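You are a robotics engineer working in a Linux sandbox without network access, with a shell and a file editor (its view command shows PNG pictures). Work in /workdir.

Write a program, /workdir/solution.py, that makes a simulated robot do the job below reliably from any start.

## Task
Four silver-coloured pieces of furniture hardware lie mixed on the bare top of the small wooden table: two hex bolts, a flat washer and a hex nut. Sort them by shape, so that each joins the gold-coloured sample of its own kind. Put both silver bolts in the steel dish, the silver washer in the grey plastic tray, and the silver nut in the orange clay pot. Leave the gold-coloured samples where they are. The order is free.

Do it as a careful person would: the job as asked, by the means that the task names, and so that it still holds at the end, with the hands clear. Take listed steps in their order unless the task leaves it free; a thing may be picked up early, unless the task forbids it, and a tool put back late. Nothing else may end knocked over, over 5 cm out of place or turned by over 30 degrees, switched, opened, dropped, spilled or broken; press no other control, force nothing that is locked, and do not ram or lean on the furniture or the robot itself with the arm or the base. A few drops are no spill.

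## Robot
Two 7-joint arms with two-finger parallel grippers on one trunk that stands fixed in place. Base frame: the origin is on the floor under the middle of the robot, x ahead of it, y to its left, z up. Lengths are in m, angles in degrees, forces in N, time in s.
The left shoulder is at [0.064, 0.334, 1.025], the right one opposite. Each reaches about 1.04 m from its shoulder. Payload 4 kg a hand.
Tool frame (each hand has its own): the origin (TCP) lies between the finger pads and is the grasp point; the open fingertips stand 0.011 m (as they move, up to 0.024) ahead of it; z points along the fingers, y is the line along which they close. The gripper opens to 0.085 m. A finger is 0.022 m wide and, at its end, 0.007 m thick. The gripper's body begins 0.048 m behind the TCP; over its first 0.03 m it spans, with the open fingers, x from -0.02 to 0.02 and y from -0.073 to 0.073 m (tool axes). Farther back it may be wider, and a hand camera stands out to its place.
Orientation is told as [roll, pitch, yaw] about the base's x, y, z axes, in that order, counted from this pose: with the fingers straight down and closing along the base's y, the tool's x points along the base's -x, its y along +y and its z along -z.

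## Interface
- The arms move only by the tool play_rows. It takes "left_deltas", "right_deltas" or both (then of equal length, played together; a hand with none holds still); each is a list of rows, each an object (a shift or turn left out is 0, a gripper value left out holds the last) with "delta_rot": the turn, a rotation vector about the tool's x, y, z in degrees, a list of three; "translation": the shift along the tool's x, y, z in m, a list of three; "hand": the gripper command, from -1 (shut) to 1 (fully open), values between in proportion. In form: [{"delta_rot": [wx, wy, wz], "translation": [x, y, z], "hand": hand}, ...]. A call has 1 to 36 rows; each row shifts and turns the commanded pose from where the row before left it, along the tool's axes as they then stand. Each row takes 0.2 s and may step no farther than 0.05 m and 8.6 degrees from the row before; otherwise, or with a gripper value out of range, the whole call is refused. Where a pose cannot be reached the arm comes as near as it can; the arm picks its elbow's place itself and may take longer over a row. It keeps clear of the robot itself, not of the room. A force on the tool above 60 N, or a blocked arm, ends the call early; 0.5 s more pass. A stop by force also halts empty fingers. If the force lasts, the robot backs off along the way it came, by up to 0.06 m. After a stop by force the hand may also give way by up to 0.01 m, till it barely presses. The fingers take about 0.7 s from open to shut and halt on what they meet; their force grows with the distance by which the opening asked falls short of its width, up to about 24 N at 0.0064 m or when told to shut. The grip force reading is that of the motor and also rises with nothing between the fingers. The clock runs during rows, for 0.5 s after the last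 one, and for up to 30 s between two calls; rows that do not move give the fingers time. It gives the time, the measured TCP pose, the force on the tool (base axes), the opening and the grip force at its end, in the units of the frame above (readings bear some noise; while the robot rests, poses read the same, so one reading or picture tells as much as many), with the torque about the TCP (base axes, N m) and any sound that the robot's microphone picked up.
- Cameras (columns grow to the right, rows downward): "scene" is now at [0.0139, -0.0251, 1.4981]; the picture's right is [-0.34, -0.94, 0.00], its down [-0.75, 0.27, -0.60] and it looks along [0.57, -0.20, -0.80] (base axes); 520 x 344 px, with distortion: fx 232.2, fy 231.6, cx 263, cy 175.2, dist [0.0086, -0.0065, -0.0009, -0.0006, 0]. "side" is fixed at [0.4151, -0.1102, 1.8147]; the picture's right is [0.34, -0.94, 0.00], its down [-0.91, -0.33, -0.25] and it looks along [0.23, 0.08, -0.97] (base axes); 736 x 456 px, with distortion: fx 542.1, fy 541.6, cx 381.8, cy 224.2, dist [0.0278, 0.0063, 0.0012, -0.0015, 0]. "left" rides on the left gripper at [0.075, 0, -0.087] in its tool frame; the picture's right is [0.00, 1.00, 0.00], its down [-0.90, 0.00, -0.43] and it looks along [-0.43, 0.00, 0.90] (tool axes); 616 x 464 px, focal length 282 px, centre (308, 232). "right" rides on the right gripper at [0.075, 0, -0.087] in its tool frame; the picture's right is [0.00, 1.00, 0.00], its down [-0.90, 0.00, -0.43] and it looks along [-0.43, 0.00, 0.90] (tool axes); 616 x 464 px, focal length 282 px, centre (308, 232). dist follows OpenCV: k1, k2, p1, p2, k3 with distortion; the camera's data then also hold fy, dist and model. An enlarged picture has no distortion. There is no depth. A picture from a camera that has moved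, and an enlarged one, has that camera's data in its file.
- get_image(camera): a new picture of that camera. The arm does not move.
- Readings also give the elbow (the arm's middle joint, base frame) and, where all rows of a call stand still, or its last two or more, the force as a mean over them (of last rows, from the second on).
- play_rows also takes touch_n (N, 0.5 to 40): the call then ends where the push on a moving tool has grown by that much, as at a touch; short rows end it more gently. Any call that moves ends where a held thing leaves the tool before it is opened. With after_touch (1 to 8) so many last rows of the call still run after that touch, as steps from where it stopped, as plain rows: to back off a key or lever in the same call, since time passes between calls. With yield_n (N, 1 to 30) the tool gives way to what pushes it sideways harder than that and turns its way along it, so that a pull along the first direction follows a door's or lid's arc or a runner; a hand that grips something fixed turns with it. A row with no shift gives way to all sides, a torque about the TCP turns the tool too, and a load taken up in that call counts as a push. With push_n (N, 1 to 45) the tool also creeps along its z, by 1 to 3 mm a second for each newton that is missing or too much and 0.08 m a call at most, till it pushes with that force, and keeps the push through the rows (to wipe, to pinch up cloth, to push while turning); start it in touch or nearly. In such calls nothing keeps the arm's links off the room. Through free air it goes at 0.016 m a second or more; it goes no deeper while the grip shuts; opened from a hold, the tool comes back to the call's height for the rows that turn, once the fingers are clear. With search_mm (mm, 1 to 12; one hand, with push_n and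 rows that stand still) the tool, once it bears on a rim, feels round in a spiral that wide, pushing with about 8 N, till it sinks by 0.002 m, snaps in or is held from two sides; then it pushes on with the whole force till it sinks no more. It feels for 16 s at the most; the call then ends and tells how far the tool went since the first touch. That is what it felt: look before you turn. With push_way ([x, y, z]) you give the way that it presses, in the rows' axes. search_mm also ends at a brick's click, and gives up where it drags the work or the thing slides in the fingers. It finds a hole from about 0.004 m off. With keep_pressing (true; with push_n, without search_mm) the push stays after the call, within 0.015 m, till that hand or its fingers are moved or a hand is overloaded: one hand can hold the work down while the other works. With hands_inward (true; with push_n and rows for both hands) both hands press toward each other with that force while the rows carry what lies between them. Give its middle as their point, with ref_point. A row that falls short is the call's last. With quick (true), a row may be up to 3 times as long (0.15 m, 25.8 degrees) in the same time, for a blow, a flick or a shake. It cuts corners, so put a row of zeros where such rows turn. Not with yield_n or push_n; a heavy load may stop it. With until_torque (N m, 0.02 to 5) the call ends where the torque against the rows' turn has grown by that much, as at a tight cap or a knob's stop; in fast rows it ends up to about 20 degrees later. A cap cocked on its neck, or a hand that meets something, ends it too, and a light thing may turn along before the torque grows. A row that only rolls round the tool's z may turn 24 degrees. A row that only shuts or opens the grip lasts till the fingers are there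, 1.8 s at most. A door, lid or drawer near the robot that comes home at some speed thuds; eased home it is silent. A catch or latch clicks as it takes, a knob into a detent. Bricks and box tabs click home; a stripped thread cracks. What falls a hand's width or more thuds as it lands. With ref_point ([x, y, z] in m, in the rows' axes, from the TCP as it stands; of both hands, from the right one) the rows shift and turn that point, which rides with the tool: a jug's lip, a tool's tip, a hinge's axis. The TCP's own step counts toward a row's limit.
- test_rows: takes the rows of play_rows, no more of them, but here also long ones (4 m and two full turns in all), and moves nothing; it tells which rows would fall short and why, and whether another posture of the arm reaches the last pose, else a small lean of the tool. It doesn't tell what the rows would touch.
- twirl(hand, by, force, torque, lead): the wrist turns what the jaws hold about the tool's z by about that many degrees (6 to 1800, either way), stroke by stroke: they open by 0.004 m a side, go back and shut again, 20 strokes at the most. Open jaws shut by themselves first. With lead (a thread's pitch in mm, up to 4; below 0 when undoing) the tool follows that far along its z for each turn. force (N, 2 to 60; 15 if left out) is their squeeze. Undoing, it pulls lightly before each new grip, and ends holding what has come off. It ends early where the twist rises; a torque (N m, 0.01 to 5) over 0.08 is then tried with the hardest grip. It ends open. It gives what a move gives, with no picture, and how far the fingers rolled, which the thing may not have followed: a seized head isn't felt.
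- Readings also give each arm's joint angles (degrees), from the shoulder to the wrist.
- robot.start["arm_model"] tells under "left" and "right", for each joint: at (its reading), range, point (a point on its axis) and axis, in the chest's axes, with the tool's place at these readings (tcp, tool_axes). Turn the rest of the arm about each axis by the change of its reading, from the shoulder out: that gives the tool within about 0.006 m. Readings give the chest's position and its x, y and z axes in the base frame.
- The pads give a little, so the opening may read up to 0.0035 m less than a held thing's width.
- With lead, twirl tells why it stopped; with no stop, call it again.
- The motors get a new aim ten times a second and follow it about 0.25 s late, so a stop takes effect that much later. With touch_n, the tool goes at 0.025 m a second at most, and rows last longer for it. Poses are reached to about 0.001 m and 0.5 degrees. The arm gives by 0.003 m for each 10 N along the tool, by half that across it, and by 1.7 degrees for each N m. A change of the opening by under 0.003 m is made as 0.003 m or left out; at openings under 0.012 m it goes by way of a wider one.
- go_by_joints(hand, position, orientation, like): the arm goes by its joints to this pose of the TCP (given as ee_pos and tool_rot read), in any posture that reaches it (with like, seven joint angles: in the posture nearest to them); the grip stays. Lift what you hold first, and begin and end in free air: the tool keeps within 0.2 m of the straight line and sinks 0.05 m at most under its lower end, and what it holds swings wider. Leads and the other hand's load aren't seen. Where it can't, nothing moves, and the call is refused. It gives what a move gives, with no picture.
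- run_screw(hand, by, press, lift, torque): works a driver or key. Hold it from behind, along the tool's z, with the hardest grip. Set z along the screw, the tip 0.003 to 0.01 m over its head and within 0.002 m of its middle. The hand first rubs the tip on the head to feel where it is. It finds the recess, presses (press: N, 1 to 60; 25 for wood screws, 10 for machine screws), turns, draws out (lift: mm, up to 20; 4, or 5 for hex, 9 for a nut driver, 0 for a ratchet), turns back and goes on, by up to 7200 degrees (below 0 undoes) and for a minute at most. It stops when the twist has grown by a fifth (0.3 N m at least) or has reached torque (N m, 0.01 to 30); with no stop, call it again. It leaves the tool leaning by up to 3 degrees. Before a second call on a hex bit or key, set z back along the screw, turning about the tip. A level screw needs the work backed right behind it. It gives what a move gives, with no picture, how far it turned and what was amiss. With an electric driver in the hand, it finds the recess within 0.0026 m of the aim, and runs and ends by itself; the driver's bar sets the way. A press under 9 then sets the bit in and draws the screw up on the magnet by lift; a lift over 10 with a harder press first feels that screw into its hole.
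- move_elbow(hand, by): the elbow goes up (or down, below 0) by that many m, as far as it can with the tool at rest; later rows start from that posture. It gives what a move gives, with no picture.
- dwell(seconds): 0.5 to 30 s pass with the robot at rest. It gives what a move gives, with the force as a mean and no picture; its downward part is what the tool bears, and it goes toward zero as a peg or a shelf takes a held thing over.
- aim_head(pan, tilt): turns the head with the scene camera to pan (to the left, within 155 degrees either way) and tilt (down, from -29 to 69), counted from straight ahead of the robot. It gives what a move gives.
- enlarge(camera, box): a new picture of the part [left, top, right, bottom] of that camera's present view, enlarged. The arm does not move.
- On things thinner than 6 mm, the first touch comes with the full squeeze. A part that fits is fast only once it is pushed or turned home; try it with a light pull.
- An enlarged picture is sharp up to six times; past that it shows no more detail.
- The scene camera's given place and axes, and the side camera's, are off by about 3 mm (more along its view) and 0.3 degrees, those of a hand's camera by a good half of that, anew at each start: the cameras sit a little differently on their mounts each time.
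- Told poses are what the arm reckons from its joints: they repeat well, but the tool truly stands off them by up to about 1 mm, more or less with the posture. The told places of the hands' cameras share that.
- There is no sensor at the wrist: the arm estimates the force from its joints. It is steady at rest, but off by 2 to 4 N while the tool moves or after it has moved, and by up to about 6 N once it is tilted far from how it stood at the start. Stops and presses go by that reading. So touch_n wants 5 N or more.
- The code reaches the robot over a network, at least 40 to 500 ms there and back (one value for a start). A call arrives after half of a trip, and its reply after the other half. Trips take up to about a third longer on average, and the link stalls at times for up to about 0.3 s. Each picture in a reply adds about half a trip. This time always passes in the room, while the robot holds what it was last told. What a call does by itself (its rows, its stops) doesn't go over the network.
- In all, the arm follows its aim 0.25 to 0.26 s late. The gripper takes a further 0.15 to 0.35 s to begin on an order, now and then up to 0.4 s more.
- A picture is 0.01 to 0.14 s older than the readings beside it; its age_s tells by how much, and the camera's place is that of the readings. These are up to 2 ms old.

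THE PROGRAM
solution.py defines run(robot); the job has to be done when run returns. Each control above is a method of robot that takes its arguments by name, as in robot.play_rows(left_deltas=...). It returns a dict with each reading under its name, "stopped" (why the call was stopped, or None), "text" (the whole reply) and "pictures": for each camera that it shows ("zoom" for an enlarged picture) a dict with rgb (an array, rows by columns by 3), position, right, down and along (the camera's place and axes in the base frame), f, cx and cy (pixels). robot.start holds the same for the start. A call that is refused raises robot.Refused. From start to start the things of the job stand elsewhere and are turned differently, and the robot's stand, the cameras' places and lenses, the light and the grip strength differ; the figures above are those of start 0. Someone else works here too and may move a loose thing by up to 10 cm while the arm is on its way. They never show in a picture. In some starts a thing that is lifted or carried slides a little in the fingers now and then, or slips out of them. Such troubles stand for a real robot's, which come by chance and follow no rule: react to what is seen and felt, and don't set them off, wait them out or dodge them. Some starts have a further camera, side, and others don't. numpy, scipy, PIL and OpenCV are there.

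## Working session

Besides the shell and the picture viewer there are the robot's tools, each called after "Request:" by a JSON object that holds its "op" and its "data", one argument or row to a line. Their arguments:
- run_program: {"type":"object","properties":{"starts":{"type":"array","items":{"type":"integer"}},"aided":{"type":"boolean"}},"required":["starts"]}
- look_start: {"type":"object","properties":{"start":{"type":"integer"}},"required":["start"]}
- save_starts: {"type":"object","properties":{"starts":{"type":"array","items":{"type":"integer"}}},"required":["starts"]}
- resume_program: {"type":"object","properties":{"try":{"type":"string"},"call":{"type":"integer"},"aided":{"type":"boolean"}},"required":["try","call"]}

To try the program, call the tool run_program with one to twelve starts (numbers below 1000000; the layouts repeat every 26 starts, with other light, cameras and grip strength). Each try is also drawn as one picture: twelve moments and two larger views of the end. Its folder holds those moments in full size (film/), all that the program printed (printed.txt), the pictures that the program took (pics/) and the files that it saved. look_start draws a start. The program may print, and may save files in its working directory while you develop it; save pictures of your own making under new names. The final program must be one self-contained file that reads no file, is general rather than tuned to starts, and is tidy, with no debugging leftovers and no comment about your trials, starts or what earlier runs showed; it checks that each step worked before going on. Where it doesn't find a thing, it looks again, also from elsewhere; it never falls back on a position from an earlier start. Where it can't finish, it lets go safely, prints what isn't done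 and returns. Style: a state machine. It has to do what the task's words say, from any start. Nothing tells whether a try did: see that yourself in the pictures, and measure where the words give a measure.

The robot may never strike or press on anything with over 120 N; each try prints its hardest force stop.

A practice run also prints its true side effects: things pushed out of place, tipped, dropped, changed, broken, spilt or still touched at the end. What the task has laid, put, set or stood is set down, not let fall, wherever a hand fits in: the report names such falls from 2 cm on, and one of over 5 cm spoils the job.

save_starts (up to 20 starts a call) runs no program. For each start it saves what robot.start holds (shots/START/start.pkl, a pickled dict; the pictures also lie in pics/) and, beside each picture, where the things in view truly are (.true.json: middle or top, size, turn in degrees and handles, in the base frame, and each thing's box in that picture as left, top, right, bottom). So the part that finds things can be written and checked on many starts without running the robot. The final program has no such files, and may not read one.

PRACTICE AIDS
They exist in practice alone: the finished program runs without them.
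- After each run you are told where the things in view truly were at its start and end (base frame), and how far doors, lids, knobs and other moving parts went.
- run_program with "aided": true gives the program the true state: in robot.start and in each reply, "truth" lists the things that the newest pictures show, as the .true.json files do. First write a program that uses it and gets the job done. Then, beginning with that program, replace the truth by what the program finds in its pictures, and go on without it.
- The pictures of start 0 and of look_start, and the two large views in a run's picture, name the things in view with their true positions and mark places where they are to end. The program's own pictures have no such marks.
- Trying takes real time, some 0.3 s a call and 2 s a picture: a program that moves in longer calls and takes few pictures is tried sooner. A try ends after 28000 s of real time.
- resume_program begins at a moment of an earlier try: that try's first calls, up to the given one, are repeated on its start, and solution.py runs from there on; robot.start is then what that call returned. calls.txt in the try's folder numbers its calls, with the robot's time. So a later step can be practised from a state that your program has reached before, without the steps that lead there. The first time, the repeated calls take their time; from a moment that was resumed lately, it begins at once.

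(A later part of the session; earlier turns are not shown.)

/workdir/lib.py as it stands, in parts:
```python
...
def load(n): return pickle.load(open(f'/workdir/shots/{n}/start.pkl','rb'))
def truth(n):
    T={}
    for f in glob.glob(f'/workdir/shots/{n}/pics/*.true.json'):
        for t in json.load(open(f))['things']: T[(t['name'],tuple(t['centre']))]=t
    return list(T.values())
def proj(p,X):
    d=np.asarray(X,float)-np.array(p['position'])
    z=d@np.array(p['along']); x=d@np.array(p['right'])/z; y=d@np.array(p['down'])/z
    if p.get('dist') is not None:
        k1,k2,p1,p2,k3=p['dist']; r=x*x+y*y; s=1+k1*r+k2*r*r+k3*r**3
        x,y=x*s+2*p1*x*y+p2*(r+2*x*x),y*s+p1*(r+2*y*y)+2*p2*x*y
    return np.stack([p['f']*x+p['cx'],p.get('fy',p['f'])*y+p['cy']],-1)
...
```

Request:
{"op": "run_program", "data": {
  "starts": [16],
  "aided": true
}}

```text
start 16: the program crashed; ended at 52 s after 43 calls; force stops 0; side effects: none; picture: runs/005_start16/film.png
truly, at the start (base frame, m): hex bolt middle [0.271, 0.114, 0.81], turned 101.0 degrees; steel parts dish middle [0.53, 0.125, 0.816], turned -90.0 degrees; hex bolt middle [0.359, -0.027, 0.808], turned 15.0 degrees; flat washer middle [0.407, -0.081, 0.801], turned 65.0 degrees; mini paint tray middle [0.56, -0.085, 0.817], turned -90.0 degrees; hex nut middle [0.58, 0.013, 0.806], turned 107.0 degrees; clay pot middle [0.53, 0.265, 0.839], turned -90.0 degrees; flat washer middle [0.6, -0.085, 0.804], turned -90.0 degrees; gas alarm test key middle [0.712, 0.17, 1.23], slid to -0.0 (shut 0.0, open 0.004); hex bolt middle [0.53, 0.125, 0.814], turned -90.0 degrees; hex nut middle [0.53, 0.265, 0.811], turned -90.0 degrees
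truly, at the end (base frame, m): hex bolt middle [0.271, 0.114, 0.81], turned 101.0 degrees; steel parts dish middle [0.53, 0.125, 0.816], turned -90.0 degrees; hex bolt middle [0.359, -0.027, 0.808], turned 15.0 degrees; flat washer middle [0.407, -0.081, 0.801], turned 65.0 degrees; mini paint tray middle [0.56, -0.085, 0.817], turned -90.0 degrees; hex nut middle [0.58, 0.013, 0.806], turned 107.0 degrees; clay pot middle [0.53, 0.265, 0.839], turned -90.0 degrees; hex bolt middle [0.53, 0.125, 0.814], turned -90.0 degrees; hex nut middle [0.53, 0.265, 0.811], turned -90.0 degrees; flat washer middle [0.6, -0.085, 0.804], turned -90.0 degrees; gas alarm test key middle [0.712, 0.17, 1.23], slid to -0.0 (shut 0.0, open 0.004)
truly, parts that move: gas alarm test key slides from 0 (shut) to 4 (open) mm: -0 at the start, -0 to -0 on the way, -0 at the end
0.53  0.125 0.92 ] -> [0.5303, 0.1249, 0.9195] [0.2, 0.0, 0.0] [11.4, 35.7, -20.3, 83.0, 13.2, 63.7, 146.0] [0.0, 0.9, -0.5] 0.0609 0.2 None 39.1
{'name': 'steel parts dish', 'centre': [0.53, 0.125, 0.816], 'size': [0.11, 0.107, 0.031], 'yaw': -90.0, 'tilt': 0, 'foot_top_z': [0.8, 0.831]}
[0.53  0.125 0.86 ] -> [0.5323, 0.128, 0.8804] [0.4, -0.1, -66.3] [-12.8, 65.6, -83.8, 85.4, 65.5, 86.1, 175.8] [-0.3, 0.3, -0.5] 0.0496 0.1 stopped in row 10 (left hand): the arm was blocked; the commanded pose is now the measured one 42.9
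[0.53  0.125 0.81 ] -> [0.5246, 0.1331, 0.8619] [2.3, -0.7, -66.4] [-14.0, 65.6, -82.6, 90.8, 68.0, 82.5, 172.4] [0.7, 0.2, 0.3] 0.0496 0.1 stopped in row 19 (left hand): the arm was blocked (upper arm on something outside); the commanded pose is now the measured one 48.3
['t: 48.3', 'the left upper arm leant on something, up to 78 N', 'hardest press of base, trunk or arm so far: 77 N', 'stops so far: 2', 'stopped in row 19 (left hand): the arm was blocked (upper arm on something outside); the commanded pose is now the measured one']
[0.53  0.125 0.87 ] -> [0.5297, 0.1251, 0.8696] [2.2, -0.6, -66.5] [-12.6, 65.3, -82.6, 88.4, 67.2, 83.6, 173.4] [-0.2, 1.3, -0.6] 0.0496 0.0 None 49.2
{'name': 'steel parts dish', 'centre': [0.53, 0.125, 0.816], 'size': [0.11, 0.107, 0.031], 'yaw': -90.0, 'tilt': 0, 'foot_top_z': [0.8, 0.831]}
[0.53  0.125 0.86 ] -> [0.5226, 0.1303, 0.8815] [3.7, -1.1, -68.6] [-14.0, 65.8, -86.8, 91.1, 69.6, 86.0, 172.7] [0.6, 0.9, 0.1] 0.0609 0.0 stopped in row 1 (left hand): the arm was blocked (upper arm on something outside); the commanded pose is now the measured one 52.2
Traceback (most recent call last):
  File "solution.py", line 43, in run
    move([c[0],c[1],.86],E(0,0,-90),hand=w,**L); move([c[0],c[1],.81],step=.002,touch_n=6,**L); move([c[0],c[1],.87],**L)
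                                                 ~~~~^^^^^^^^^^^^^^^^^^^^^^^^^^^^^^^^^^^^^^^^^
  File "solution.py", line 24, in move
    r=robot.play_rows(**{h+'_deltas':rows},**kw); rep(p.round(4),h,r)
Refused: the rows must be a list of 1 to 36 entries
```

```bash
cd /workdir; d=$(ls -d runs/*|tail -1); echo $d; grep -E "stopped in row|^\{|^joints| 2[0-9]\.[0-9] None" $d/printed.txt | grep -v "^\['t" | sed -E "s/stopped in row.*//; s/'size.*'yaw'/yaw/" | cut -c1-170
```

```text
runs/005_start16
{'name': 'clay pot', 'centre': [0.53, 0.265, 0.839], yaw: -90.0, 'tilt': 0, 'foot_top_z': [0.8, 0.878]}
[0.53  0.265 0.845] -> [0.53, 0.2652, 0.8574] [0.0, 0.0, -0.1] [-1.5, 35.3, -14.1, 96.3, 10.6, 49.7, 163.1] [-0.5, 0.8, 1.3] 0.0116 0.1 
{'name': 'clay pot', 'centre': [0.53, 0.265, 0.839], yaw: -90.0, 'tilt': 0, 'foot_top_z': [0.8, 0.878]}
[0.53  0.265 0.845] -> [0.5306, 0.265, 0.8593] [-0.1, 0.0, 0.0] [-2.3, 35.4, -15.4, 96.0, 11.5, 50.1, 162.3] [-0.3, 0.8, 0.8] 0.0235 0.1 
{'name': 'clay pot', 'centre': [0.53, 0.265, 0.839], yaw: -90.0, 'tilt': 0, 'foot_top_z': [0.8, 0.878]}
[0.53  0.265 0.845] -> [0.53, 0.2649, 0.8604] [0.0, 0.0, 0.0] [-3.1, 35.3, -16.6, 96.0, 12.3, 50.4, 161.6] [-0.3, 0.8, 1.3] 0.0296 0.0 
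{'name': 'clay pot', 'centre': [0.53, 0.265, 0.839], yaw: -90.0, 'tilt': 0, 'foot_top_z': [0.8, 0.878]}
[0.53  0.265 0.845] -> [0.5288, 0.2649, 0.8781] [-0.1, 0.0, -0.1] [-4.1, 33.9, -18.1, 94.9, 12.4, 53.2, 161.4] [-1.3, 1.3, 2.4] 0.0394 0.0 
{'name': 'clay pot', 'centre': [0.53, 0.265, 0.839], yaw: -90.0, 'tilt': 0, 'foot_top_z': [0.8, 0.878]}
{'name': 'steel parts dish', 'centre': [0.53, 0.125, 0.816], yaw: -90.0, 'tilt': 0, 'foot_top_z': [0.8, 0.831]}
[0.53  0.125 0.86 ] -> [0.5323, 0.128, 0.8804] [0.4, -0.1, -66.3] [-12.8, 65.6, -83.8, 85.4, 65.5, 86.1, 175.8] [-0.3, 0.3, -0.5] 0.0496 0.1 
[0.53  0.125 0.81 ] -> [0.5246, 0.1331, 0.8619] [2.3, -0.7, -66.4] [-14.0, 65.6, -82.6, 90.8, 68.0, 82.5, 172.4] [0.7, 0.2, 0.3] 0.0496 0.1 
{'name': 'steel parts dish', 'centre': [0.53, 0.125, 0.816], yaw: -90.0, 'tilt': 0, 'foot_top_z': [0.8, 0.831]}
[0.53  0.125 0.86 ] -> [0.5226, 0.1303, 0.8815] [3.7, -1.1, -68.6] [-14.0, 65.8, -86.8, 91.1, 69.6, 86.0, 172.7] [0.6, 0.9, 0.1] 0.0609 0.0 
```

```bash
cd /workdir
python3 - <<'E'
from lib import *
import os
d='runs/005_start16/pics'; fs=sorted(f for f in os.listdir(d) if f.endswith('png')); print(fs[:6],len(fs))
def rd(f):
    p={k:(np.array(v) if isinstance(v,list) else v) for k,v in json.load(open(f[:-3]+'json')).items()}; p['rgb']=cv2.imread(f)[:,:,::-1]; return p
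P=pickle.load(open('runs/003_start0/pics.pkl','rb'))
z=rd(d+'/'+[f for f in fs if 'zoom' in f][0])
t=np.linspace(0,6.283,36)
def draw(p,c,rings):
    im=np.uint8(255*(p['rgb'][:,:,::-1]/255.)**.7).copy()
    for (r,h),col in zip(rings,[(0,255,0),(255,255,0),(0,255,255),(255,0,255),(255,255,255),(255,0,0)]):
        for uv in proj(p,np.stack([c[0]+r*np.cos(t),c[1]+r*np.sin(t),.8+h+0*t],1)): cv2.circle(im,tuple(np.int32(uv*16)),16,col,-1,cv2.LINE_AA,4)
    return im
pot=[(.043,.076),(.038,.078),(.042,.06),(.029,0),(.024,.005)]
cv2.imwrite('v/o.png',np.hstack([draw(z,(.53,.265),pot),draw(P['potz'],(.747,.11),pot),draw(P['dishz'],(.747,-.03),[(.054,.031),(.038,.004)])]))
E
```

```text
['000_left.png', '000_right.png', '000_scene.png', '000_side.png', '002_left.png', '003_zoom.png'] 28
```

View /workdir/v/o.png

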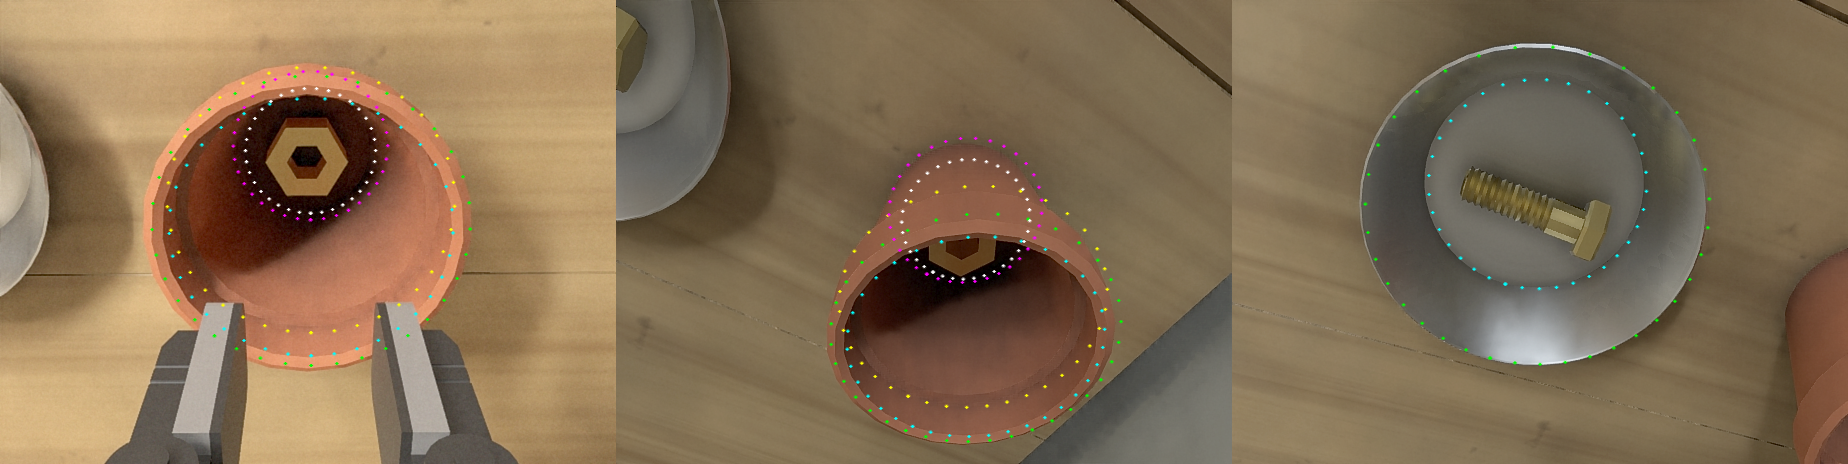

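```bash
cd /workdir; mkdir -p src; cat > src/a_geometry.py <<'E'
"""Sort two silver bolts, a washer and a nut into the vessels that hold their gold samples.

The left arm folds away and the right arm does the work. A state machine finds the table,
the vessels and the parts in pictures, plans each grip together with its set-down against
a model of the corner, and checks every step by sight or feel before it goes on.
Lengths are in metres and angles in radians, except where the robot wants degrees.
"""
import itertools
from collections import Counter
from dataclasses import dataclass, field, replace

import cv2
import numpy as np
from scipy.spatial.transform import Rotation

DEG = np.pi / 180
UP = np.array([0.0, 0.0, 1.0])

VESSEL_FOR = {"bolt": "dish", "washer": "tray", "nut": "pot"}
WANTED = Counter(bolt=2, washer=1, nut=1)

# Sizes of the furniture and the things.
TOP = 0.800
TABLE_HALF = np.array([0.25, 0.30])
TRAY_HALF = np.array([0.094, 0.062])
FLOOR = {"dish": 0.004, "tray": 0.003, "pot": 0.005}
HEIGHT = {"dish": 0.031, "tray": 0.034, "pot": 0.078,
          "bolt": 0.020, "washer": 0.003, "nut": 0.013}
RADIUS = {"dish": 0.055, "tray": 0.113, "pot": 0.043,
          "bolt": 0.028, "washer": 0.020, "nut": 0.014}
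NUT_FLATS = 0.024
HEAD_LENGTH, HEAD_RADIUS, SHANK_RADIUS, BOLT_AXIS = 0.008, 0.011, 0.006, 0.009

# Fixtures round the table as rounded boxes: low corner, high corner, rounding.
# x and y count from the middle of the table, z from the floor.
FIXTURES = [
    ((0.25, -3.0, 0.0), (1.0, 3.0, 3.0), 0.0),         # wall
    ((0.21, -0.065, 1.16), (0.3, 0.065, 1.34), 0.0),   # gas alarm
    ((0.24, 0.0, 1.3), (0.24, 0.0, 3.0), 0.015),       # its conduit
    ((-0.435, 0.32, 0.0), (0.3, 1.1, 3.0), 0.0),       # furnace
    ((-0.51, 0.34, 0.6), (-0.4, 1.1, 1.2), 0.0),       # its controls
    ((0.035, 0.24, 1.10), (0.035, 0.4, 3.0), 0.06),    # its flue
]
# The robot's own mast, head and deck, in the base frame.
TRUNK = [
    ((-0.04, 0.0, 0.7), (-0.02, 0.0, 1.5), 0.035),
    ((-0.02, 0.0, 1.5), (0.0, 0.0, 1.52), 0.09),
    ((-0.15, -0.55, 0.6), (0.17, 0.55, 0.76), 0.0),
]

# A pose is [x, y, z, tilt_x, tilt_y, spin]: the place of the point TIP ahead of the TCP,
# a level rotation vector, and a turn about the vertical that is never wrapped.
TIP = 0.024
FINGERS_DOWN = np.diag([-1.0, 1.0, -1.0])
FULL_OPENING = 0.085
PAD_HALF = 0.011
CAMERA_PLACE = np.array([0.075, 0.0, -0.087 - TIP])


class Setback(Exception):
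    """A step did not work out; the message says what was seen or felt."""


@dataclass
class Thing:
    """A part or a vessel. A bolt's yaw points at its head, a nut's at a corner."""
    kind: str
    xy: np.ndarray
    yaw: float = 0.0
    length: float = 0.051
    base: float = 0.0
    contents: list = field(default_factory=list)

    def place(self, points):
        """Own frame to base frame."""
        return points @ turn(self.yaw).T + [*self.xy, TOP + self.base]

    def local(self, xy):
        return (xy - self.xy) @ turn(self.yaw)[:2, :2]

    def outside(self, xy):
        """How far places lie outside the thing, seen from above."""
        own = self.local(xy)
        if self.kind == "tray":
            return (np.abs(own) - TRAY_HALF).max(-1)
        return norm(own) - RADIUS[self.kind]

    def heights(self, xy):
        """Height of the thing's upper side over the table at these places."""
        own = self.local(xy)
        tall = HEIGHT[self.kind]
        if self.kind == "pot":
            return np.interp(norm(own), [0.023, 0.0335, 0.038, 0.0385, 0.043],
                             [FLOOR["pot"], 0.062, 0.062, tall, tall], right=0)
        if self.kind == "dish":
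            return np.interp(norm(own), [0.037, 0.052, 0.055],
                             [FLOOR["dish"], tall, tall], right=0)
        if self.kind == "tray":
            return np.interp(self.outside(xy), [-0.007, -0.004, 0],
                             [FLOOR["tray"], tall, tall], right=0)
        if self.kind == "bolt":
            along, across = own[..., 0], np.abs(own[..., 1])
            radius = np.where(along > self.length / 2 - HEAD_LENGTH, HEAD_RADIUS, SHANK_RADIUS)
            crown = BOLT_AXIS + np.sqrt(np.maximum(radius ** 2 - across ** 2, 0))
            return (self.base + crown) * (across < radius) * (np.abs(along) < self.length / 2)
        return (self.base + tall) * (self.outside(xy) < 0)

    def surface(self):
        """Points on a part, in the base frame."""
        if self.kind != "bolt":
            radius = RADIUS[self.kind]
            return self.place(np.vstack([ring(radius, 0), ring(radius / 2, 0),
                                         ring(radius, HEIGHT[self.kind])]))
        end = self.length / 2
        rings = [ring(SHANK_RADIUS, s, 8) for s in np.linspace(-end, end - HEAD_LENGTH, 6)]
        rings += [ring(BOLT_AXIS, s, 8) for s in (end - HEAD_LENGTH, end)]
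        return self.place(np.vstack(rings)[:, [2, 0, 1]] + BOLT_AXIS * UP)

    def middle(self):
        return self.place(HEIGHT[self.kind] / 2 * UP)


def norm(vectors):
    return np.linalg.norm(vectors, axis=-1)


def bearing(vectors):
    return np.arctan2(vectors[..., 1], vectors[..., 0])


def wrap(angle, period=2 * np.pi):
    return (angle + period / 2) % period - period / 2


def turn(yaw):
    c, s = np.cos(yaw), np.sin(yaw)
    return np.array([[c, -s, 0], [s, c, 0], [0, 0, 1]])


def ring(radius, z, count=24):
    angles = np.arange(count) * 2 * np.pi / count
    return np.stack([radius * np.cos(angles), radius * np.sin(angles), np.full(count, z)], 1)


def combinations(*axes):
    return np.array(list(itertools.product(*axes)), float)


def lattice(low, high, step):
    """Places in a rectangle, as an array of rows (along x) by columns (along y) by 2."""
    axes = [np.arange(a, b + step / 2, step) for a, b in zip(low, high)]
    return np.stack(np.meshgrid(*axes, indexing="ij"), -1)


def attitude(poses):
    """Tool axes (as matrix columns) of one pose or of many."""
    tilt = Rotation.from_rotvec(poses[..., 3:] * [1, 1, 0])
    spin = Rotation.from_rotvec(poses[..., 3:] * UP)
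    return (tilt * spin).as_matrix() @ FINGERS_DOWN


def tool_axes(angles):
    """Tool axes from rows of yaw, lean (along the closing line) and pitch (about it)."""
    return Rotation.from_euler("ZXY", angles).as_matrix() @ FINGERS_DOWN


def carried(poses, points):
    """Where points that ride with the tool are at one pose or at many."""
    return points @ np.swapaxes(attitude(poses), -1, -2) + poses[..., None, :3]


def raised(pose, by):
    return pose + [0, 0, by, 0, 0, 0]


def fingertip_reach(opening):
    """How far the fingertips stand ahead of the pose's point; they swing on links."""
    return np.sqrt(0.0575 ** 2 - (opening / 2 - 0.0055) ** 2) - 0.033 - TIP


def finger_points(opening):
    """Points on the edges of the fingers and their links, in tool axes."""
    face, tip = opening / 2, fingertip_reach(opening)
    knuckle = (face + 0.031, tip - 0.050)
    root = (0.067, np.interp(opening, [0, 0.05, 0.085], [-0.088, -0.100, -0.112]))
    edges = [
        (PAD_HALF, (face, tip), (face + 0.007, tip)),
        (PAD_HALF / 3, (face, tip), (face + 0.007, tip)),
        (PAD_HALF, (face + 0.007, tip), (face + 0.007, tip - 0.038)),
        (0.007, (face + 0.013, tip - 0.007), (face + 0.013, tip - 0.037)),
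        (0.008, (face + 0.013, tip - 0.037), (face + 0.021, tip - 0.0415)),
        (0.012, (face + 0.023, tip - 0.0425), (face + 0.030, tip - 0.046)),
        (0.012, knuckle, root),
        (0.004, knuckle, root),
        (0.019, (face + 0.006, tip - 0.060), (0.015, -0.105)),
    ]
    side = [(x, *point) for x, a, b in edges
            for point in np.linspace(a, b, int(norm(np.subtract(a, b)) / 0.005) + 2)]
    return np.vstack([np.array(side) * mirror for mirror in combinations((1, -1), (1, -1), [1])])


def hand_points(opening):
    """Points on the whole hand: fingers, barrel, plug box, camera and wrist housing."""
    boxes = [((-0.054, -0.017, -0.145), (-0.036, 0.017, -0.108)),
             ((0.066, -0.014, -0.140), (0.098, 0.014, -0.108)),
             ((0.045, -0.046, -0.191), (0.079, 0.046, -0.164))]
    return np.vstack([finger_points(opening), ring(0.039, -0.127), ring(0.040, -0.19),
                      *(combinations(*np.linspace(a, b, 3).T) for a, b in boxes)])


class Relief:
    """Height map of the table top with some things on it."""
    STEP = 0.001

    def __init__(self, table, things):
        self.low = table - TABLE_HALF - 0.08
        places = lattice(self.low, table + TABLE_HALF + 0.08, self.STEP)
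        heights = np.zeros(places.shape[:2], np.float32)
        for thing in itertools.chain(things, *(t.contents for t in things)):
            ends = (thing.xy - self.low)[:, None] + np.array([-1.1, 1.1]) * RADIUS[thing.kind]
            patch = tuple(slice(*end) for end in np.maximum(ends / self.STEP, 0).astype(int))
            heights[patch] = np.maximum(heights[patch], thing.heights(places[patch]))
        self.widened = {0: heights + TOP}

    def rise(self, points, margin):
        """How far each set of points must go up to clear the things, widened by a margin."""
        cells = round(margin / self.STEP)
        if cells not in self.widened:
            disc = cv2.getStructuringElement(cv2.MORPH_ELLIPSE, (2 * cells + 1,) * 2)
            self.widened[cells] = cv2.dilate(self.widened[0], disc)
        heights = self.widened[cells]
        index = tuple(np.clip((points[..., k] - self.low[k]) / self.STEP + 0.5,
                              0, heights.shape[k] - 1).astype(np.int32) for k in (0, 1))
        return (heights[index] - points[..., 2]).max(-1)


class World:
    """What is known of the corner: where the table is and what stands on and round it."""

    def __init__(self, table):
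        self.table = table
        self.vessels = {}
        self.parts = []
        self.idle_arm = []

    def relief(self, without=None):
        parts = [part for part in self.parts if part is not without]
        return Relief(self.table, [*self.vessels.values(), *parts])

    def gap(self, points):
        """Distance of each point from the nearest fixture or other part of the robot."""
        shift = np.append(self.table, 0)
        boxes = [(low + shift, high + shift, r) for low, high, r in FIXTURES]
        return np.min([norm(points - np.clip(points, low, high)) - r
                       for low, high, r in boxes + TRUNK + self.idle_arm], axis=0)

    def off_table(self, xy):
        return (np.abs(xy - self.table) - TABLE_HALF).max(-1)
E
cat > src/c_motion.py <<'E'
# ----------------------------------------------------------------------------------------
# Moving
# ----------------------------------------------------------------------------------------

def between(poses, step=0.02, angle=7 * DEG):
    """A chain of poses cut into rows; the first pose is left out."""
    rows = []
    for a, b in zip(poses, poses[1:]):
        count = max(norm(b[:3] - a[:3]) / step,
                    (norm(b[3:5] - a[3:5]) + abs(b[5] - a[5])) / angle, 1)
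        rows.extend(np.linspace(a, b, int(np.ceil(count)) + 1)[1:])
    return np.array(rows)


class Arm:
    """One arm: its kinematics, its newest readings and the pose it was last told."""
    WRIST_REACH = 0.727
    HAND_LENGTH = 0.3095 + TIP
    LINK_RADIUS = 0.05

    def __init__(self, robot, side):
        self.robot, self.side = robot, side
        model = robot.start["arm_model"][side]
        origin = np.array(robot.start["chest position"])
        chest = np.array(robot.start["chest axes"])
        self.zero = np.radians(model["at"])
        self.limits = np.radians(model["range"])
        self.pivots = np.array(model["point"]) @ chest + origin
        self.axes = np.array(model["axis"]) @ chest
        self.axes /= norm(self.axes)[:, None]
        self.zero_tool = Rotation.from_matrix((model["tool_axes"] @ chest).T).as_matrix()
        self.zero_tip = model["tcp"] @ chest + origin + TIP * self.zero_tool[:, 2]
        self.shoulder = np.append(self.pivots[0, :2], self.pivots[1, 2])
        self.note(robot.start)
        self.pose = self.measured

    def note(self, reply):
        axes = Rotation.from_euler("xyz", reply[f"{self.side}_tool_rot"], degrees=True)
        axes = axes.as_matrix() @ FINGERS_DOWN
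        self.measured = self.pose_from(reply[f"{self.side}_ee_pos"] + TIP * axes[:, 2], axes)
        self.joints = np.radians(reply[f"{self.side}_joint angles"])
        self.opening = reply[f"{self.side}_opening"]

    def heading(self, places):
        return bearing(places[..., :2] - self.shoulder[:2])

    def twist(self, poses):
        """Spin away from the middle of the wrist's range, where the camera is outermost."""
        return poses[..., 5] - self.heading(poses) + np.pi

    def pose_from(self, places, axes):
        hinge = np.cross(-UP, axes[..., 2])
        sine = np.maximum(norm(hinge), 1e-9)
        tilt = hinge * (np.arctan2(sine, -axes[..., 2, 2]) / sine)[..., None]
        level = Rotation.from_rotvec(-tilt).as_matrix() @ axes @ FINGERS_DOWN
        middle = self.heading(places) - np.pi
        tilt[..., 2] = middle + wrap(bearing(level[..., 0]) - middle)
        return np.concatenate([places, tilt], -1)

    def overreach(self, poses):
        wrist = poses[..., :3] - self.HAND_LENGTH * attitude(poses)[..., 2]
        return norm(wrist - self.shoulder) - self.WRIST_REACH

    def within_reach(self, poses):
        """The same places, with the fingers tilted outward as far as the reach needs."""
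        poses = np.array(poses, float)
        heading = self.heading(poses)
        outward = np.stack([np.sin(heading), -np.cos(heading)], -1)
        for _ in range(8):
            lack = np.clip(self.overreach(poses) / self.HAND_LENGTH, 0, 0.25)
            poses[..., 3:5] += outward * lack[..., None]
        return poses

    def forward(self, joints):
        """Tip, tool axes, and each joint's pivot and axis."""
        rotation, shift, pivots, axes = np.eye(3), np.zeros(3), [], []
        steps = Rotation.from_rotvec(self.axes * (joints - self.zero)[:, None]).as_matrix()
        for pivot, axis, step in zip(self.pivots, self.axes, steps):
            pivots.append(rotation @ pivot + shift)
            axes.append(rotation @ axis)
            shift = shift + rotation @ (pivot - step @ pivot)
            rotation = rotation @ step
        return (rotation @ self.zero_tip + shift, rotation @ self.zero_tool,
                np.array(pivots), np.array(axes))

    def inverse(self, joints, pose):
        """The posture that reaches a near pose with the least joint motion, or None."""
        wanted = attitude(pose)
        for _ in range(12):
            tip, tool, pivots, axes = self.forward(joints)
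            error = np.append(pose[:3] - tip, Rotation.from_matrix(wanted @ tool.T).as_rotvec())
            if np.abs(error).max() < 3e-4:
                return joints
            jacobian = np.hstack([np.cross(axes, tip - pivots), axes])
            joints = joints + jacobian @ np.linalg.solve(
                jacobian.T @ jacobian + 1e-4 * np.eye(6), error)
        return None

    def links(self, joints):
        """Points along the middle of the arm, from the shoulder to the hand's barrel."""
        tip, tool, pivots, _ = self.forward(joints)
        chain = [pivots[1], pivots[3], pivots[5], tip - 0.2 * tool[:, 2]]
        return np.vstack([np.linspace(a, b, count, endpoint=False)
                          for a, b, count in zip(chain, chain[1:], (10, 8, 4))])

    def can_follow(self, poses, world, shape):
        """Whether hand and arm stay clear of the room and of the joints' limits."""
        gaps = world.gap(carried(np.vstack([self.pose, poses]), shape)).min(-1)
        if gaps.min() < min(0.008, gaps[0] - 0.002):
            return False
        joints, links = self.joints, [self.links(self.joints)]
        for pose in poses:
            before, joints = joints, self.inverse(joints, pose)
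            if joints is None or np.abs(joints - before).max() > 25 * DEG:
                return False
            if np.minimum(joints - self.limits[:, 0], self.limits[:, 1] - joints).min() < 5 * DEG:
                return False
            links.append(self.links(joints))
        gaps = world.gap(np.array(links)).min(-1) - self.LINK_RADIUS
        return gaps.min() >= min(0.015, gaps[0] - 0.002)

    def play(self, poses, opening=None, **options):
        """Go through poses, a row each. Gives None on arrival, else why it fell short."""
        for first in range(0, len(poses), 36):
            chain = np.vstack([self.pose, poses[first:first + 36]])
            axes = attitude(chain)
            tcp = chain[:, :3] - TIP * axes[:, :, 2]
            hand = {} if opening is None else {"hand": 2 * float(opening) / FULL_OPENING - 1}
            rows = [{"translation": (shift @ a).tolist(),
                     "delta_rot": Rotation.from_matrix(a.T @ b).as_rotvec(degrees=True).tolist(),
                     **hand}
                    for shift, a, b in zip(np.diff(tcp, axis=0), axes, axes[1:])]
            reply = self.robot.play_rows(**{f"{self.side}_deltas": rows}, **options)
            self.note(reply)
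            self.measured[5] = self.nearest(chain)[5] + wrap(
                self.measured[5] - self.nearest(chain)[5])
            stopped = reply["stopped"]
            if not stopped and norm(self.measured[:3] - chain[-1, :3]) > 0.005:
                stopped = "the hand ended off its aim"
            if stopped:
                self.pose = self.nearest(chain) if "row's line" in stopped else self.measured
                return stopped
            self.pose = chain[-1]
        return None

    def nearest(self, chain):
        """The pose along a chain that is most like the measured one."""
        fine = np.vstack([chain[0], between(chain, 0.0003, DEG)])
        return fine[np.argmin(norm(wrap(fine - self.measured) * [1, 1, 1, 0.02, 0.02, 0.02]))]

    def set_opening(self, opening):
        return self.play(self.pose[None], opening)

    def go_vertically(self, pose, step=0.01, **options):
        return self.play(self.within_reach(between([self.pose, pose], step)), **options)

    def swing_gap(self, joints, world):
        """Least distance from the room while the joints turn evenly to a posture."""
        gaps = []
        for posture in np.linspace(self.joints, joints, 16)[1:]:
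            tip, tool, _, _ = self.forward(posture)
            gaps.append(world.gap(hand_points(self.opening) @ tool.T + tip).min())
            gaps.append(world.gap(self.links(posture)).min() - self.LINK_RADIUS)
        return min(gaps)

    def swing(self, joints):
        tip, tool, _, _ = self.forward(joints)
        angles = Rotation.from_matrix(tool @ FINGERS_DOWN).as_euler("xyz", degrees=True)
        reply = self.robot.go_by_joints(
            hand=self.side, position=(tip - TIP * tool[:, 2]).tolist(),
            orientation=angles.tolist(), like=np.degrees(joints).tolist())
        self.note(reply)
        self.pose = self.measured
        if reply["stopped"] or np.abs(self.joints - joints).max() > 45 * DEG:
            raise Setback(f"the {self.side} arm did not reach its posture")
        self.pose = self.pose_from(tip, tool)


def routes(world, start, goal, avoid):
    """Chains of poses from start to goal, the shortest and least exposed first."""
    spots = list(world.table + lattice((-0.2, -0.25), (0.2, 0.25), 0.05).reshape(-1, 2))
    fronts = [np.array([world.table[0] - 0.2, np.clip(end[1], *world.table[1] + [-0.27, 0.15])])
              for end in (start, goal)]
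    found = []
    for vias in [[], fronts, *([spot] for spot in spots)]:
        places = np.array([start[:2], *vias, goal[:2]])
        way = np.cumsum([0, *(norm(np.diff(places, axis=0)) + 1e-4)])
        chain = start + np.outer(way / way[-1], goal - start)
        chain[:, :2] = places
        track = np.stack([np.interp(np.linspace(0, way[-1], 40), way, c) for c in places.T], 1)
        exposed = [vessel.outside(track) < 0.025 for vessel in avoid]
        if avoid:
            exposed.append(world.off_table(track) > -0.04)
        cost = way[-1] * (1 + 5 * np.sum(exposed) / len(track)) + 0.02 * len(vias)
        found.append((cost, chain))
        if len(vias) == 1:
            turn_at_via = [np.append(chain[1, :3], end[3:]) for end in (start, goal)]
            found.append((cost + 0.05, np.array([start, *turn_at_via, goal])))
    return [chain for _, chain in sorted(found, key=lambda pair: pair[0])]


def plan_travel(arm, world, goal, shape, clearance, avoid=(), tries=40):
    """Rows that go up, over the things and to a goal (or just over it), or None."""
    relief = world.relief()
    for chain in routes(world, arm.pose, goal, avoid)[:tries]:
        poses = np.vstack([arm.pose, between(chain)])
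        needed = poses[:, 2] + clearance + relief.rise(
            carried(arm.within_reach(poses), shape), 0.014)
        rows = np.arange(len(poses))
        ramped = (needed - 0.015 * np.abs(rows - rows[:, None])).max(1)
        poses[:, 2] = np.maximum(poses[:, 2], ramped)
        climb = between([arm.pose, poses[0]], 0.015)
        poses = arm.within_reach(np.vstack([climb, poses]))
        poses = between(np.vstack([arm.pose, poses]), 0.035, 8.4 * DEG)
        if arm.can_follow(poses, world, shape):
            return poses
    return None


def viewpoints(arm, world, target, distance):
    """Poses that show a point in the free part of the hand camera's view, steepest first."""
    sight = np.array([-np.sin(13 * DEG), 0, np.cos(13 * DEG)])
    heading = arm.heading(target)
    grid = combinations(np.arange(-90, 91, 30), np.arange(-30, 31, 10), np.arange(-10, 61, 5))
    axes = tool_axes(grid * DEG + [heading - np.pi, 0, 0])
    rays = axes @ sight
    poses = arm.pose_from(target - distance * rays - axes @ CAMERA_PLACE, axes)
    wrist = np.array([[0, 0, -0.25], [0, 0, -arm.HAND_LENGTH]])
    fit = ((arm.overreach(poses) < 0) & (poses[:, 2] > TOP + 0.05)
           & (world.gap(carried(poses, wrist)).min(-1) > arm.LINK_RADIUS + 0.03))
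    poses, rays = poses[fit], rays[fit]
    cost = np.arccos(-rays[:, 2].clip(-1, 1)) + 0.15 * np.abs(arm.twist(poses))
    shape = hand_points(FULL_OPENING)
    return (pose for pose in poses[np.argsort(cost)]
            if world.gap(carried(pose, shape)).min() > 0.03)
E
cat > src/d_plan.py <<'E'
# ----------------------------------------------------------------------------------------
# Choosing grips and set-downs
# ----------------------------------------------------------------------------------------

@dataclass
class Grip:
    """How a part is taken: the pose, the opening before the grip, and the width between."""
    part: Thing
    pose: np.ndarray
    angles: np.ndarray
    opening: float
    width: float
    cost: float

    def in_hand(self, points):
        return (points - self.pose[:3]) @ attitude(self.pose)


def grip_styles(part):
    """Ways to take a part: (yaw, lean, pitch) rows, width, height of the contact, height
    of the lowest fingertip, place of the contact along the part, and cost."""
    pitches = np.arange(-45, 46, 5)
    own = [part.yaw, 0, 0]
    if part.kind == "washer":
        angles = combinations(np.arange(0, 360, 10), [0], np.arange(-24, 25, 2)) * DEG
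        return [(angles, 2 * RADIUS["washer"], 0.003, 0.0005, 0, 0)]
    if part.kind == "nut":
        angles = combinations(np.arange(0, 360, 60), (-6, 0, 6), pitches) * DEG
        return [(angles + own, NUT_FLATS, 0.010, 0.003, 0, 0)]
    across = combinations((0, 180), (-12, -6, 0, 6, 12), pitches) * DEG
    by_ends = combinations((90, 270), (-4, 0, 4), pitches) * DEG
    return [(across + own, 2 * SHANK_RADIUS, BOLT_AXIS, 0.002, part.length / 2 - 0.024, 0),
            (by_ends + own, part.length, BOLT_AXIS, 0.002, 0, 1.0)]


def pad_middle(pitch, depth):
    """Level offset from the tip of the middle of a pitched pad, so high over its low corner."""
    slope = np.maximum(np.abs(np.tan(pitch)), 1e-6)
    corner = PAD_HALF * np.cos(pitch)
    span = np.minimum(2 * PAD_HALF / np.cos(pitch), depth * (slope + 1 / slope))
    return np.sign(pitch) * (corner + depth * slope - span / 2)


def possible_grips(arm, world, part):
    """All grips on a part that are in reach and touch nothing else, the cheapest first."""
    relief = world.relief(without=part)
    grips = []
    for style, play in itertools.product(grip_styles(part), (0.008, 0.004)):
        angles, width, contact, lowest, along, extra = style
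        yaw, lean, pitch = angles.T
        opening = width + 2 * play + (0.004 if part.kind == "bolt" else 0)
        shape = hand_points(opening)
        axes = tool_axes(angles)
        ahead = np.stack([np.cos(yaw), np.sin(yaw), 0 * yaw], 1)
        places = (part.place(np.array([along, 0, lowest]))
                  - ahead * pad_middle(pitch, contact - lowest)[:, None])
        tips = np.vstack([finger_points(opening), finger_points(width)])
        places[:, 2] -= (axes[:, 2] @ tips.T).min(1)
        poses = arm.pose_from(places, axes)
        near = (arm.overreach(poses) < 0) & (np.abs(arm.twist(poses)) < 140 * DEG)
        if not near.any():
            continue
        points = carried(poses[near], shape)
        room = sum(relief.rise(points, margin) < 0 for margin in (0.002, 0.004, 0.007, 0.014))
        gap = world.gap(points[:, ::2]).min(-1)
        tilt_weight = 40 if part.kind == "washer" else 3
        cost = (extra + 150 * (0.008 - play) + tilt_weight * pitch ** 2 + 25 * lean ** 2
                + 0.15 * arm.twist(poses) ** 2)[near]
        cost += np.array([np.inf, 3, 1.2, 0.4, 0])[room] + 120 * np.maximum(0.025 - gap, 0)
        grips += [Grip(part, pose, angle, opening, width, price)
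                  for pose, angle, price, free in zip(poses[near], angles[near], cost, gap)
                  if np.isfinite(price) and free > 0.01]
    return sorted(grips, key=lambda grip: grip.cost)


def set_downs(arm, world, grip, release):
    """Lowest poses in which the hand can let a part go in its vessel: (cost, pose) pairs."""
    vessel = world.vessels[VESSEL_FOR[grip.part.kind]]
    span, step, margin, off_centre = {"pot": ((0.008, 0.008), 0.002, 0.001, 150),
                                      "dish": ((0.030, 0.030), 0.003, 0.002, 20),
                                      "tray": ((0.060, 0.020), 0.010, 0.008, 5)}[vessel.kind]
    offsets = lattice(-np.array(span), span, step).reshape(-1, 2)
    offsets = offsets[norm(offsets) <= max(span)]
    spots = vessel.place(np.column_stack([offsets, np.full(len(offsets), FLOOR[vessel.kind])]))
    spot_cost = off_centre * norm(offsets)
    if vessel.kind == "tray":
        for other in vessel.contents:
            spot_cost += 100 * np.maximum(0.055 - norm(spots[:, :2] - other.xy), 0)

    lined_up = vessel.kind == "dish" and vessel.contents
    first = vessel.contents[0].yaw if lined_up else arm.heading(vessel.xy)
    angles = [(yaw, *tilt) for yaw in first + np.arange(0, 360, 15) * DEG
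              for tilt in {tuple(grip.angles[1:]), (0, 0)}]
    hover = np.append(vessel.xy, TOP + HEIGHT[vessel.kind] / 2)
    poses = arm.within_reach(arm.pose_from(np.tile(hover, (len(angles), 1)), tool_axes(angles)))

    middle = grip.in_hand(grip.part.middle())
    shape = np.vstack([hand_points(release), grip.in_hand(grip.part.surface())])
    relief = world.relief(without=grip.part)
    found = []
    for pose in poses[np.abs(arm.twist(poses)) < 140 * DEG]:
        axes = attitude(pose)
        rise = relief.rise((shape - middle) @ axes.T + spots[:, None], margin)
        best = np.argmin(200 * rise + spot_cost)
        for _ in range(3):
            pose[:3] = spots[best] - attitude(pose) @ middle
            lift = relief.rise(carried(pose, shape), margin) + 0.001
            pose = arm.within_reach(raised(pose, lift))
        if world.gap(carried(pose, shape)).min() > 0.012:
            fall = lift - HEIGHT[grip.part.kind] / 2
            found.append((200 * fall + spot_cost[best] + 0.1 * arm.twist(pose) ** 2, pose))
    return sorted(found, key=lambda pair: pair[0])


def release_opening(kind, width):
    return min(width + (0.005 if kind == "nut" else 0.007), FULL_OPENING)


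def ranked_grips(arm, world, part):
    """Grips in the order of their own cost plus that of the best set-down they allow."""
    prices, ranked = {}, []
    for grip in possible_grips(arm, world, part):
        side = round(wrap(grip.angles[0] - part.yaw) / DEG) % 360 if part.kind == "bolt" else 0
        hold = (side, *np.round(grip.angles[1:] / (5 * DEG)))
        if hold not in prices and len(prices) < 24:
            options = set_downs(arm, world, grip, release_opening(part.kind, grip.width))
            prices[hold] = options[0][0] if options else np.inf
        total = grip.cost + prices.get(hold, 20)
        if np.isfinite(total):
            ranked.append((total, grip))
    return [grip for _, grip in sorted(ranked, key=lambda pair: pair[0])]
E
cat > offline.py <<'E'
import sys,time
from lib import load,truth
exec(''.join(open(f'src/{f}.py').read() for f in ['a_geometry','c_motion','d_plan']))
STAND={2:(0,-.05),7:(0,-.05),11:(0,-.05),3:(.05,0),13:(.1,0),12:(-.2,.3),16:(-.25,.25),19:(-.25,.25),21:(-.25,.25)}
NAMES={'clay pot':'pot','steel parts dish':'dish','mini paint tray':'tray','hex bolt':'bolt','hex nut':'nut','flat washer':'washer'}
def true_table(n): return np.array([.75,-.08])+STAND.get(n%26,(0,0))
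def true_world(n):
    w=World(true_table(n))
    for t in truth(n):
        k=NAMES.get(t['name'])
        if not k: continue
        th=Thing(k,np.array(t['centre'][:2]),(t['yaw']+(90 if k=='tray' else 180))*DEG,t['size'][0])
        if k in FLOOR: w.vessels[k]=th
        elif t['foot_top_z'][0]<.802: w.parts.append(th)
    for p,v in VESSEL_FOR.items():
        V=w.vessels[v]; V.contents=[Thing(p,V.xy+([.04,0] if v=='tray' else 0),np.pi/2,base=FLOOR[v])]
    return w
class R: pass
def go(arm,poses):
    for p in poses: arm.joints=arm.inverse(arm.joints,p)
    arm.pose=poses[-1]
if __name__=='__main__':
  for n in map(int,sys.argv[1:]):
    r=R(); r.start=load(n); arm=Arm(r,'right'); w=true_world(n)
    arm.joints=np.radians([20,5,0,90,0,80,0]); t,a,_,_=arm.forward(arm.joints); arm.pose=arm.pose_from(t,a)
    for part in list(w.parts):
        t0=time.time()
        for v in itertools.islice(viewpoints(arm,w,part.middle(),.22),8):
            P=plan_travel(arm,w,v,hand_points(.085),.03,tries=6)
            if P is not None: go(arm,P); break
        else: print('NO VIEW')
        gs=ranked_grips(arm,w,part); t1=time.time()
        for i,g in enumerate(gs[:20]):
            P=plan_travel(arm,w,g.pose,hand_points(g.opening),.02)
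            if P is not None:
                P=np.vstack([P,arm.within_reach(between([P[-1],g.pose]))])
                if arm.can_follow(P,w,hand_points(g.opening)): go(arm,P); break
        else: print(n,part.kind,'NO GRIP',len(gs)); continue
        w.parts=[p for p in w.parts if p is not part]
        rel=release_opening(part.kind,g.width); shape=np.vstack([hand_points(rel),g.in_hand(part.surface())])
        V=w.vessels[VESSEL_FOR[part.kind]]
        for j,(c,p) in enumerate(set_downs(arm,w,g,rel)):
            P=plan_travel(arm,w,p,shape,.015,[v for v in w.vessels.values() if v is not V])
            if P is not None:
                P=np.vstack([P,arm.within_reach(between([P[-1],p]))])
                if arm.can_follow(P,w,shape): go(arm,P); break
        else: print(n,part.kind,'NO DROP'); continue
        m=carried(p,g.in_hand(part.middle())[None])[0]
        print(n,part.kind,'#%d'%i,'rel',round(wrap(g.angles[0]-part.yaw)/DEG),np.round(g.angles[1:]/DEG),'op%.0f c%.1f'%(g.opening*1000,g.cost),'| #%d'%j,'fall %.0f'%((m[2]-TOP-FLOOR[V.kind]-HEIGHT[part.kind]/2)*1000),np.round((m[:2]-V.xy)*1000),'tilt %.0f'%(norm(p[3:5])/DEG),'t %.1f %.1f'%(t1-t0,time.time()-t1))
E
export OMP_NUM_THREADS=1; python3 offline.py 0 1 2 3 4 5 6 7 8 9 10 11 12 > v/a.txt 2>&1 & python3 offline.py 13 14 15 16 17 18 19 20 21 22 23 24 25 > v/b.txt 2>&1; wait; cat v/a.txt v/b.txt
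```

```text
0 bolt #0 rel -180 [ 0. 20.] op32 c0.4 | #0 fall 7 [24. -0.] tilt 9 t 3.2 0.2
0 bolt #0 rel 0 [-6. 15.] op32 c0.6 | #0 fall 6 [24. -0.] tilt 10 t 3.1 0.2
0 washer #0 rel -18 [0. 0.] op56 c0.0 | #0 fall 1 [-20.   0.] tilt 1 t 0.9 0.1
0 nut #0 rel -120 [ 0. 20.] op40 c0.4 | #4 fall 41 [0. 0.] tilt 18 t 1.4 1.2
1 bolt #0 rel -180 [  0. -15.] op32 c0.3 | #0 fall 9 [-18.  -6.] tilt 13 t 3.1 0.2
1 bolt #0 rel -90 [ 4. 10.] op71 c1.6 | #0 fall 10 [15. -0.] tilt 14 t 2.9 0.2
1 washer #0 rel 5 [0. 4.] op56 c0.2 | #0 fall 2 [-20.   0.] tilt 6 t 0.9 0.1
1 nut #0 rel 0 [ 0. 20.] op40 c0.4 | #3 fall 38 [0. 0.] tilt 21 t 1.5 0.7
2 bolt #0 rel 0 [ 6. 10.] op32 c0.4 | #0 fall 8 [24. -0.] tilt 13 t 3.1 0.2
2 bolt #0 rel 0 [ 6. 15.] op32 c0.5 | #0 fall 6 [24. -0.] tilt 9 t 3.3 0.2
2 washer #0 rel -149 [0. 4.] op56 c0.2 | #0 fall 2 [-20.   0.] tilt 6 t 0.9 0.2
2 nut #0 rel 120 [ 0. 10.] op40 c0.6 | #7 fall 37 [-0. -0.] tilt 15 t 1.5 1.9
3 bolt #0 rel -180 [ 6. 15.] op32 c0.5 | #0 fall 6 [-18.  -0.] tilt 17 t 3.3 0.2
3 bolt #0 rel 0 [  0. -10.] op32 c0.4 | #0 fall 8 [-18.   3.] tilt 20 t 3.2 0.2
3 washer #0 rel -10 [ 0. 10.] op56 c1.6 | #0 fall 3 [-20.   0.] tilt 15 t 0.6 0.2
3 nut #0 rel -120 [-6. 15.] op40 c0.5 | #1 fall 37 [0. 2.] tilt 30 t 1.5 0.4
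4 bolt #0 rel 0 [  0. -20.] op32 c0.9 | #0 fall 9 [-18.  -3.] tilt 0 t 3.3 0.3
4 bolt #0 rel 0 [ 0. 15.] op32 c0.3 | #0 fall 10 [ 9. -3.] tilt 0 t 3.4 0.2
4 washer #0 rel 101 [0. 0.] op56 c0.0 | #0 fall 1 [-20.   0.] tilt 0 t 0.9 0.1
4 nut #0 rel -60 [ 6. 15.] op40 c0.5 | #5 fall 29 [0. 0.] tilt 19 t 1.5 1.6
5 bolt #0 rel -180 [ 0. 10.] op32 c0.1 | #0 fall 6 [-18.  -0.] tilt 24 t 3.3 0.2
5 bolt #0 rel -180 [ -6. -10.] op32 c0.6 | #0 fall 6 [-18.  -0.] tilt 24 t 3.0 0.3
5 washer #0 rel -110 [0. 4.] op56 c0.2 | #0 fall 7 [-20.   0.] tilt 20 t 0.9 0.2
5 nut #0 rel 0 [ 0. 25.] op40 c0.6 | #3 fall 54 [2. 2.] tilt 37 t 1.5 0.9
6 bolt #0 rel -180 [ 0. 15.] op32 c0.2 | #0 fall 8 [24.  3.] tilt 5 t 3.2 0.2
6 bolt #0 rel -180 [6. 5.] op32 c0.4 | #0 fall 8 [24. -0.] tilt 8 t 3.0 0.2
6 washer #0 rel -157 [0. 0.] op56 c0.0 | #0 fall 1 [-20.   0.] tilt 0 t 0.9 0.1
6 nut #0 rel 0 [ 6. 15.] op40 c0.5 | #4 fall 35 [0. 0.] tilt 14 t 1.5 1.2
7 bolt #0 rel 0 [ 6. 10.] op32 c0.4 | #0 fall 8 [24. -0.] tilt 12 t 3.3 0.2
7 bolt #0 rel -180 [ 0. -5.] op32 c0.0 | #0 fall 9 [24. -3.] tilt 8 t 3.2 0.2
7 washer #0 rel -79 [0. 0.] op56 c0.0 | #0 fall 1 [-20.   0.] tilt 1 t 0.9 0.1
7 nut #0 rel 60 [ 0. 20.] op40 c0.7 | #14 fall 42 [2. 2.] tilt 20 t 1.5 9.2
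8 bolt #0 rel -180 [ 0. 15.] op32 c0.2 | #0 fall 8 [24.  3.] tilt 3 t 3.0 0.2
8 bolt #0 rel -180 [  6. -10.] op32 c0.6 | #0 fall 8 [24. -3.] tilt 12 t 3.1 0.2
8 washer #0 rel -171 [0. 0.] op56 c0.0 | #0 fall 1 [-20.   0.] tilt 0 t 0.8 0.1
8 nut #0 rel 120 [ 6. 15.] op40 c0.5 | #13 fall 34 [0. 0.] tilt 12 t 1.4 3.1
9 bolt #0 rel -180 [-12.  15.] op32 c1.8 | #0 fall 6 [21. -3.] tilt 0 t 2.9 0.2
9 bolt #0 rel -180 [  0. -15.] op32 c0.5 | #0 fall 10 [-9. -3.] tilt 0 t 2.9 0.2
9 washer #0 rel -8 [0. 0.] op56 c0.0 | #0 fall 1 [-20.   0.] tilt 0 t 0.8 0.1
9 nut #0 rel -180 [ 6. 10.] op40 c0.5 | #0 fall 26 [0. 0.] tilt 8 t 1.4 0.2
10 bolt #0 rel 0 [-6. 15.] op32 c0.5 | #0 fall 8 [-21.  -3.] tilt 14 t 3.0 0.2
10 bolt #0 rel -180 [ -6. -15.] op32 c0.5 | #0 fall 6 [-18.  -3.] tilt 18 t 2.8 0.2
10 washer #0 rel 12 [0. 4.] op56 c0.2 | #0 fall 2 [-20.   0.] tilt 8 t 0.8 0.1
10 nut #0 rel 0 [ -6. -15.] op40 c0.7 | #9 fall 49 [2. 2.] tilt 31 t 1.3 3.2
11 bolt #0 rel -180 [ 0. 20.] op32 c0.5 | #0 fall 9 [18. -3.] tilt 0 t 2.7 0.2
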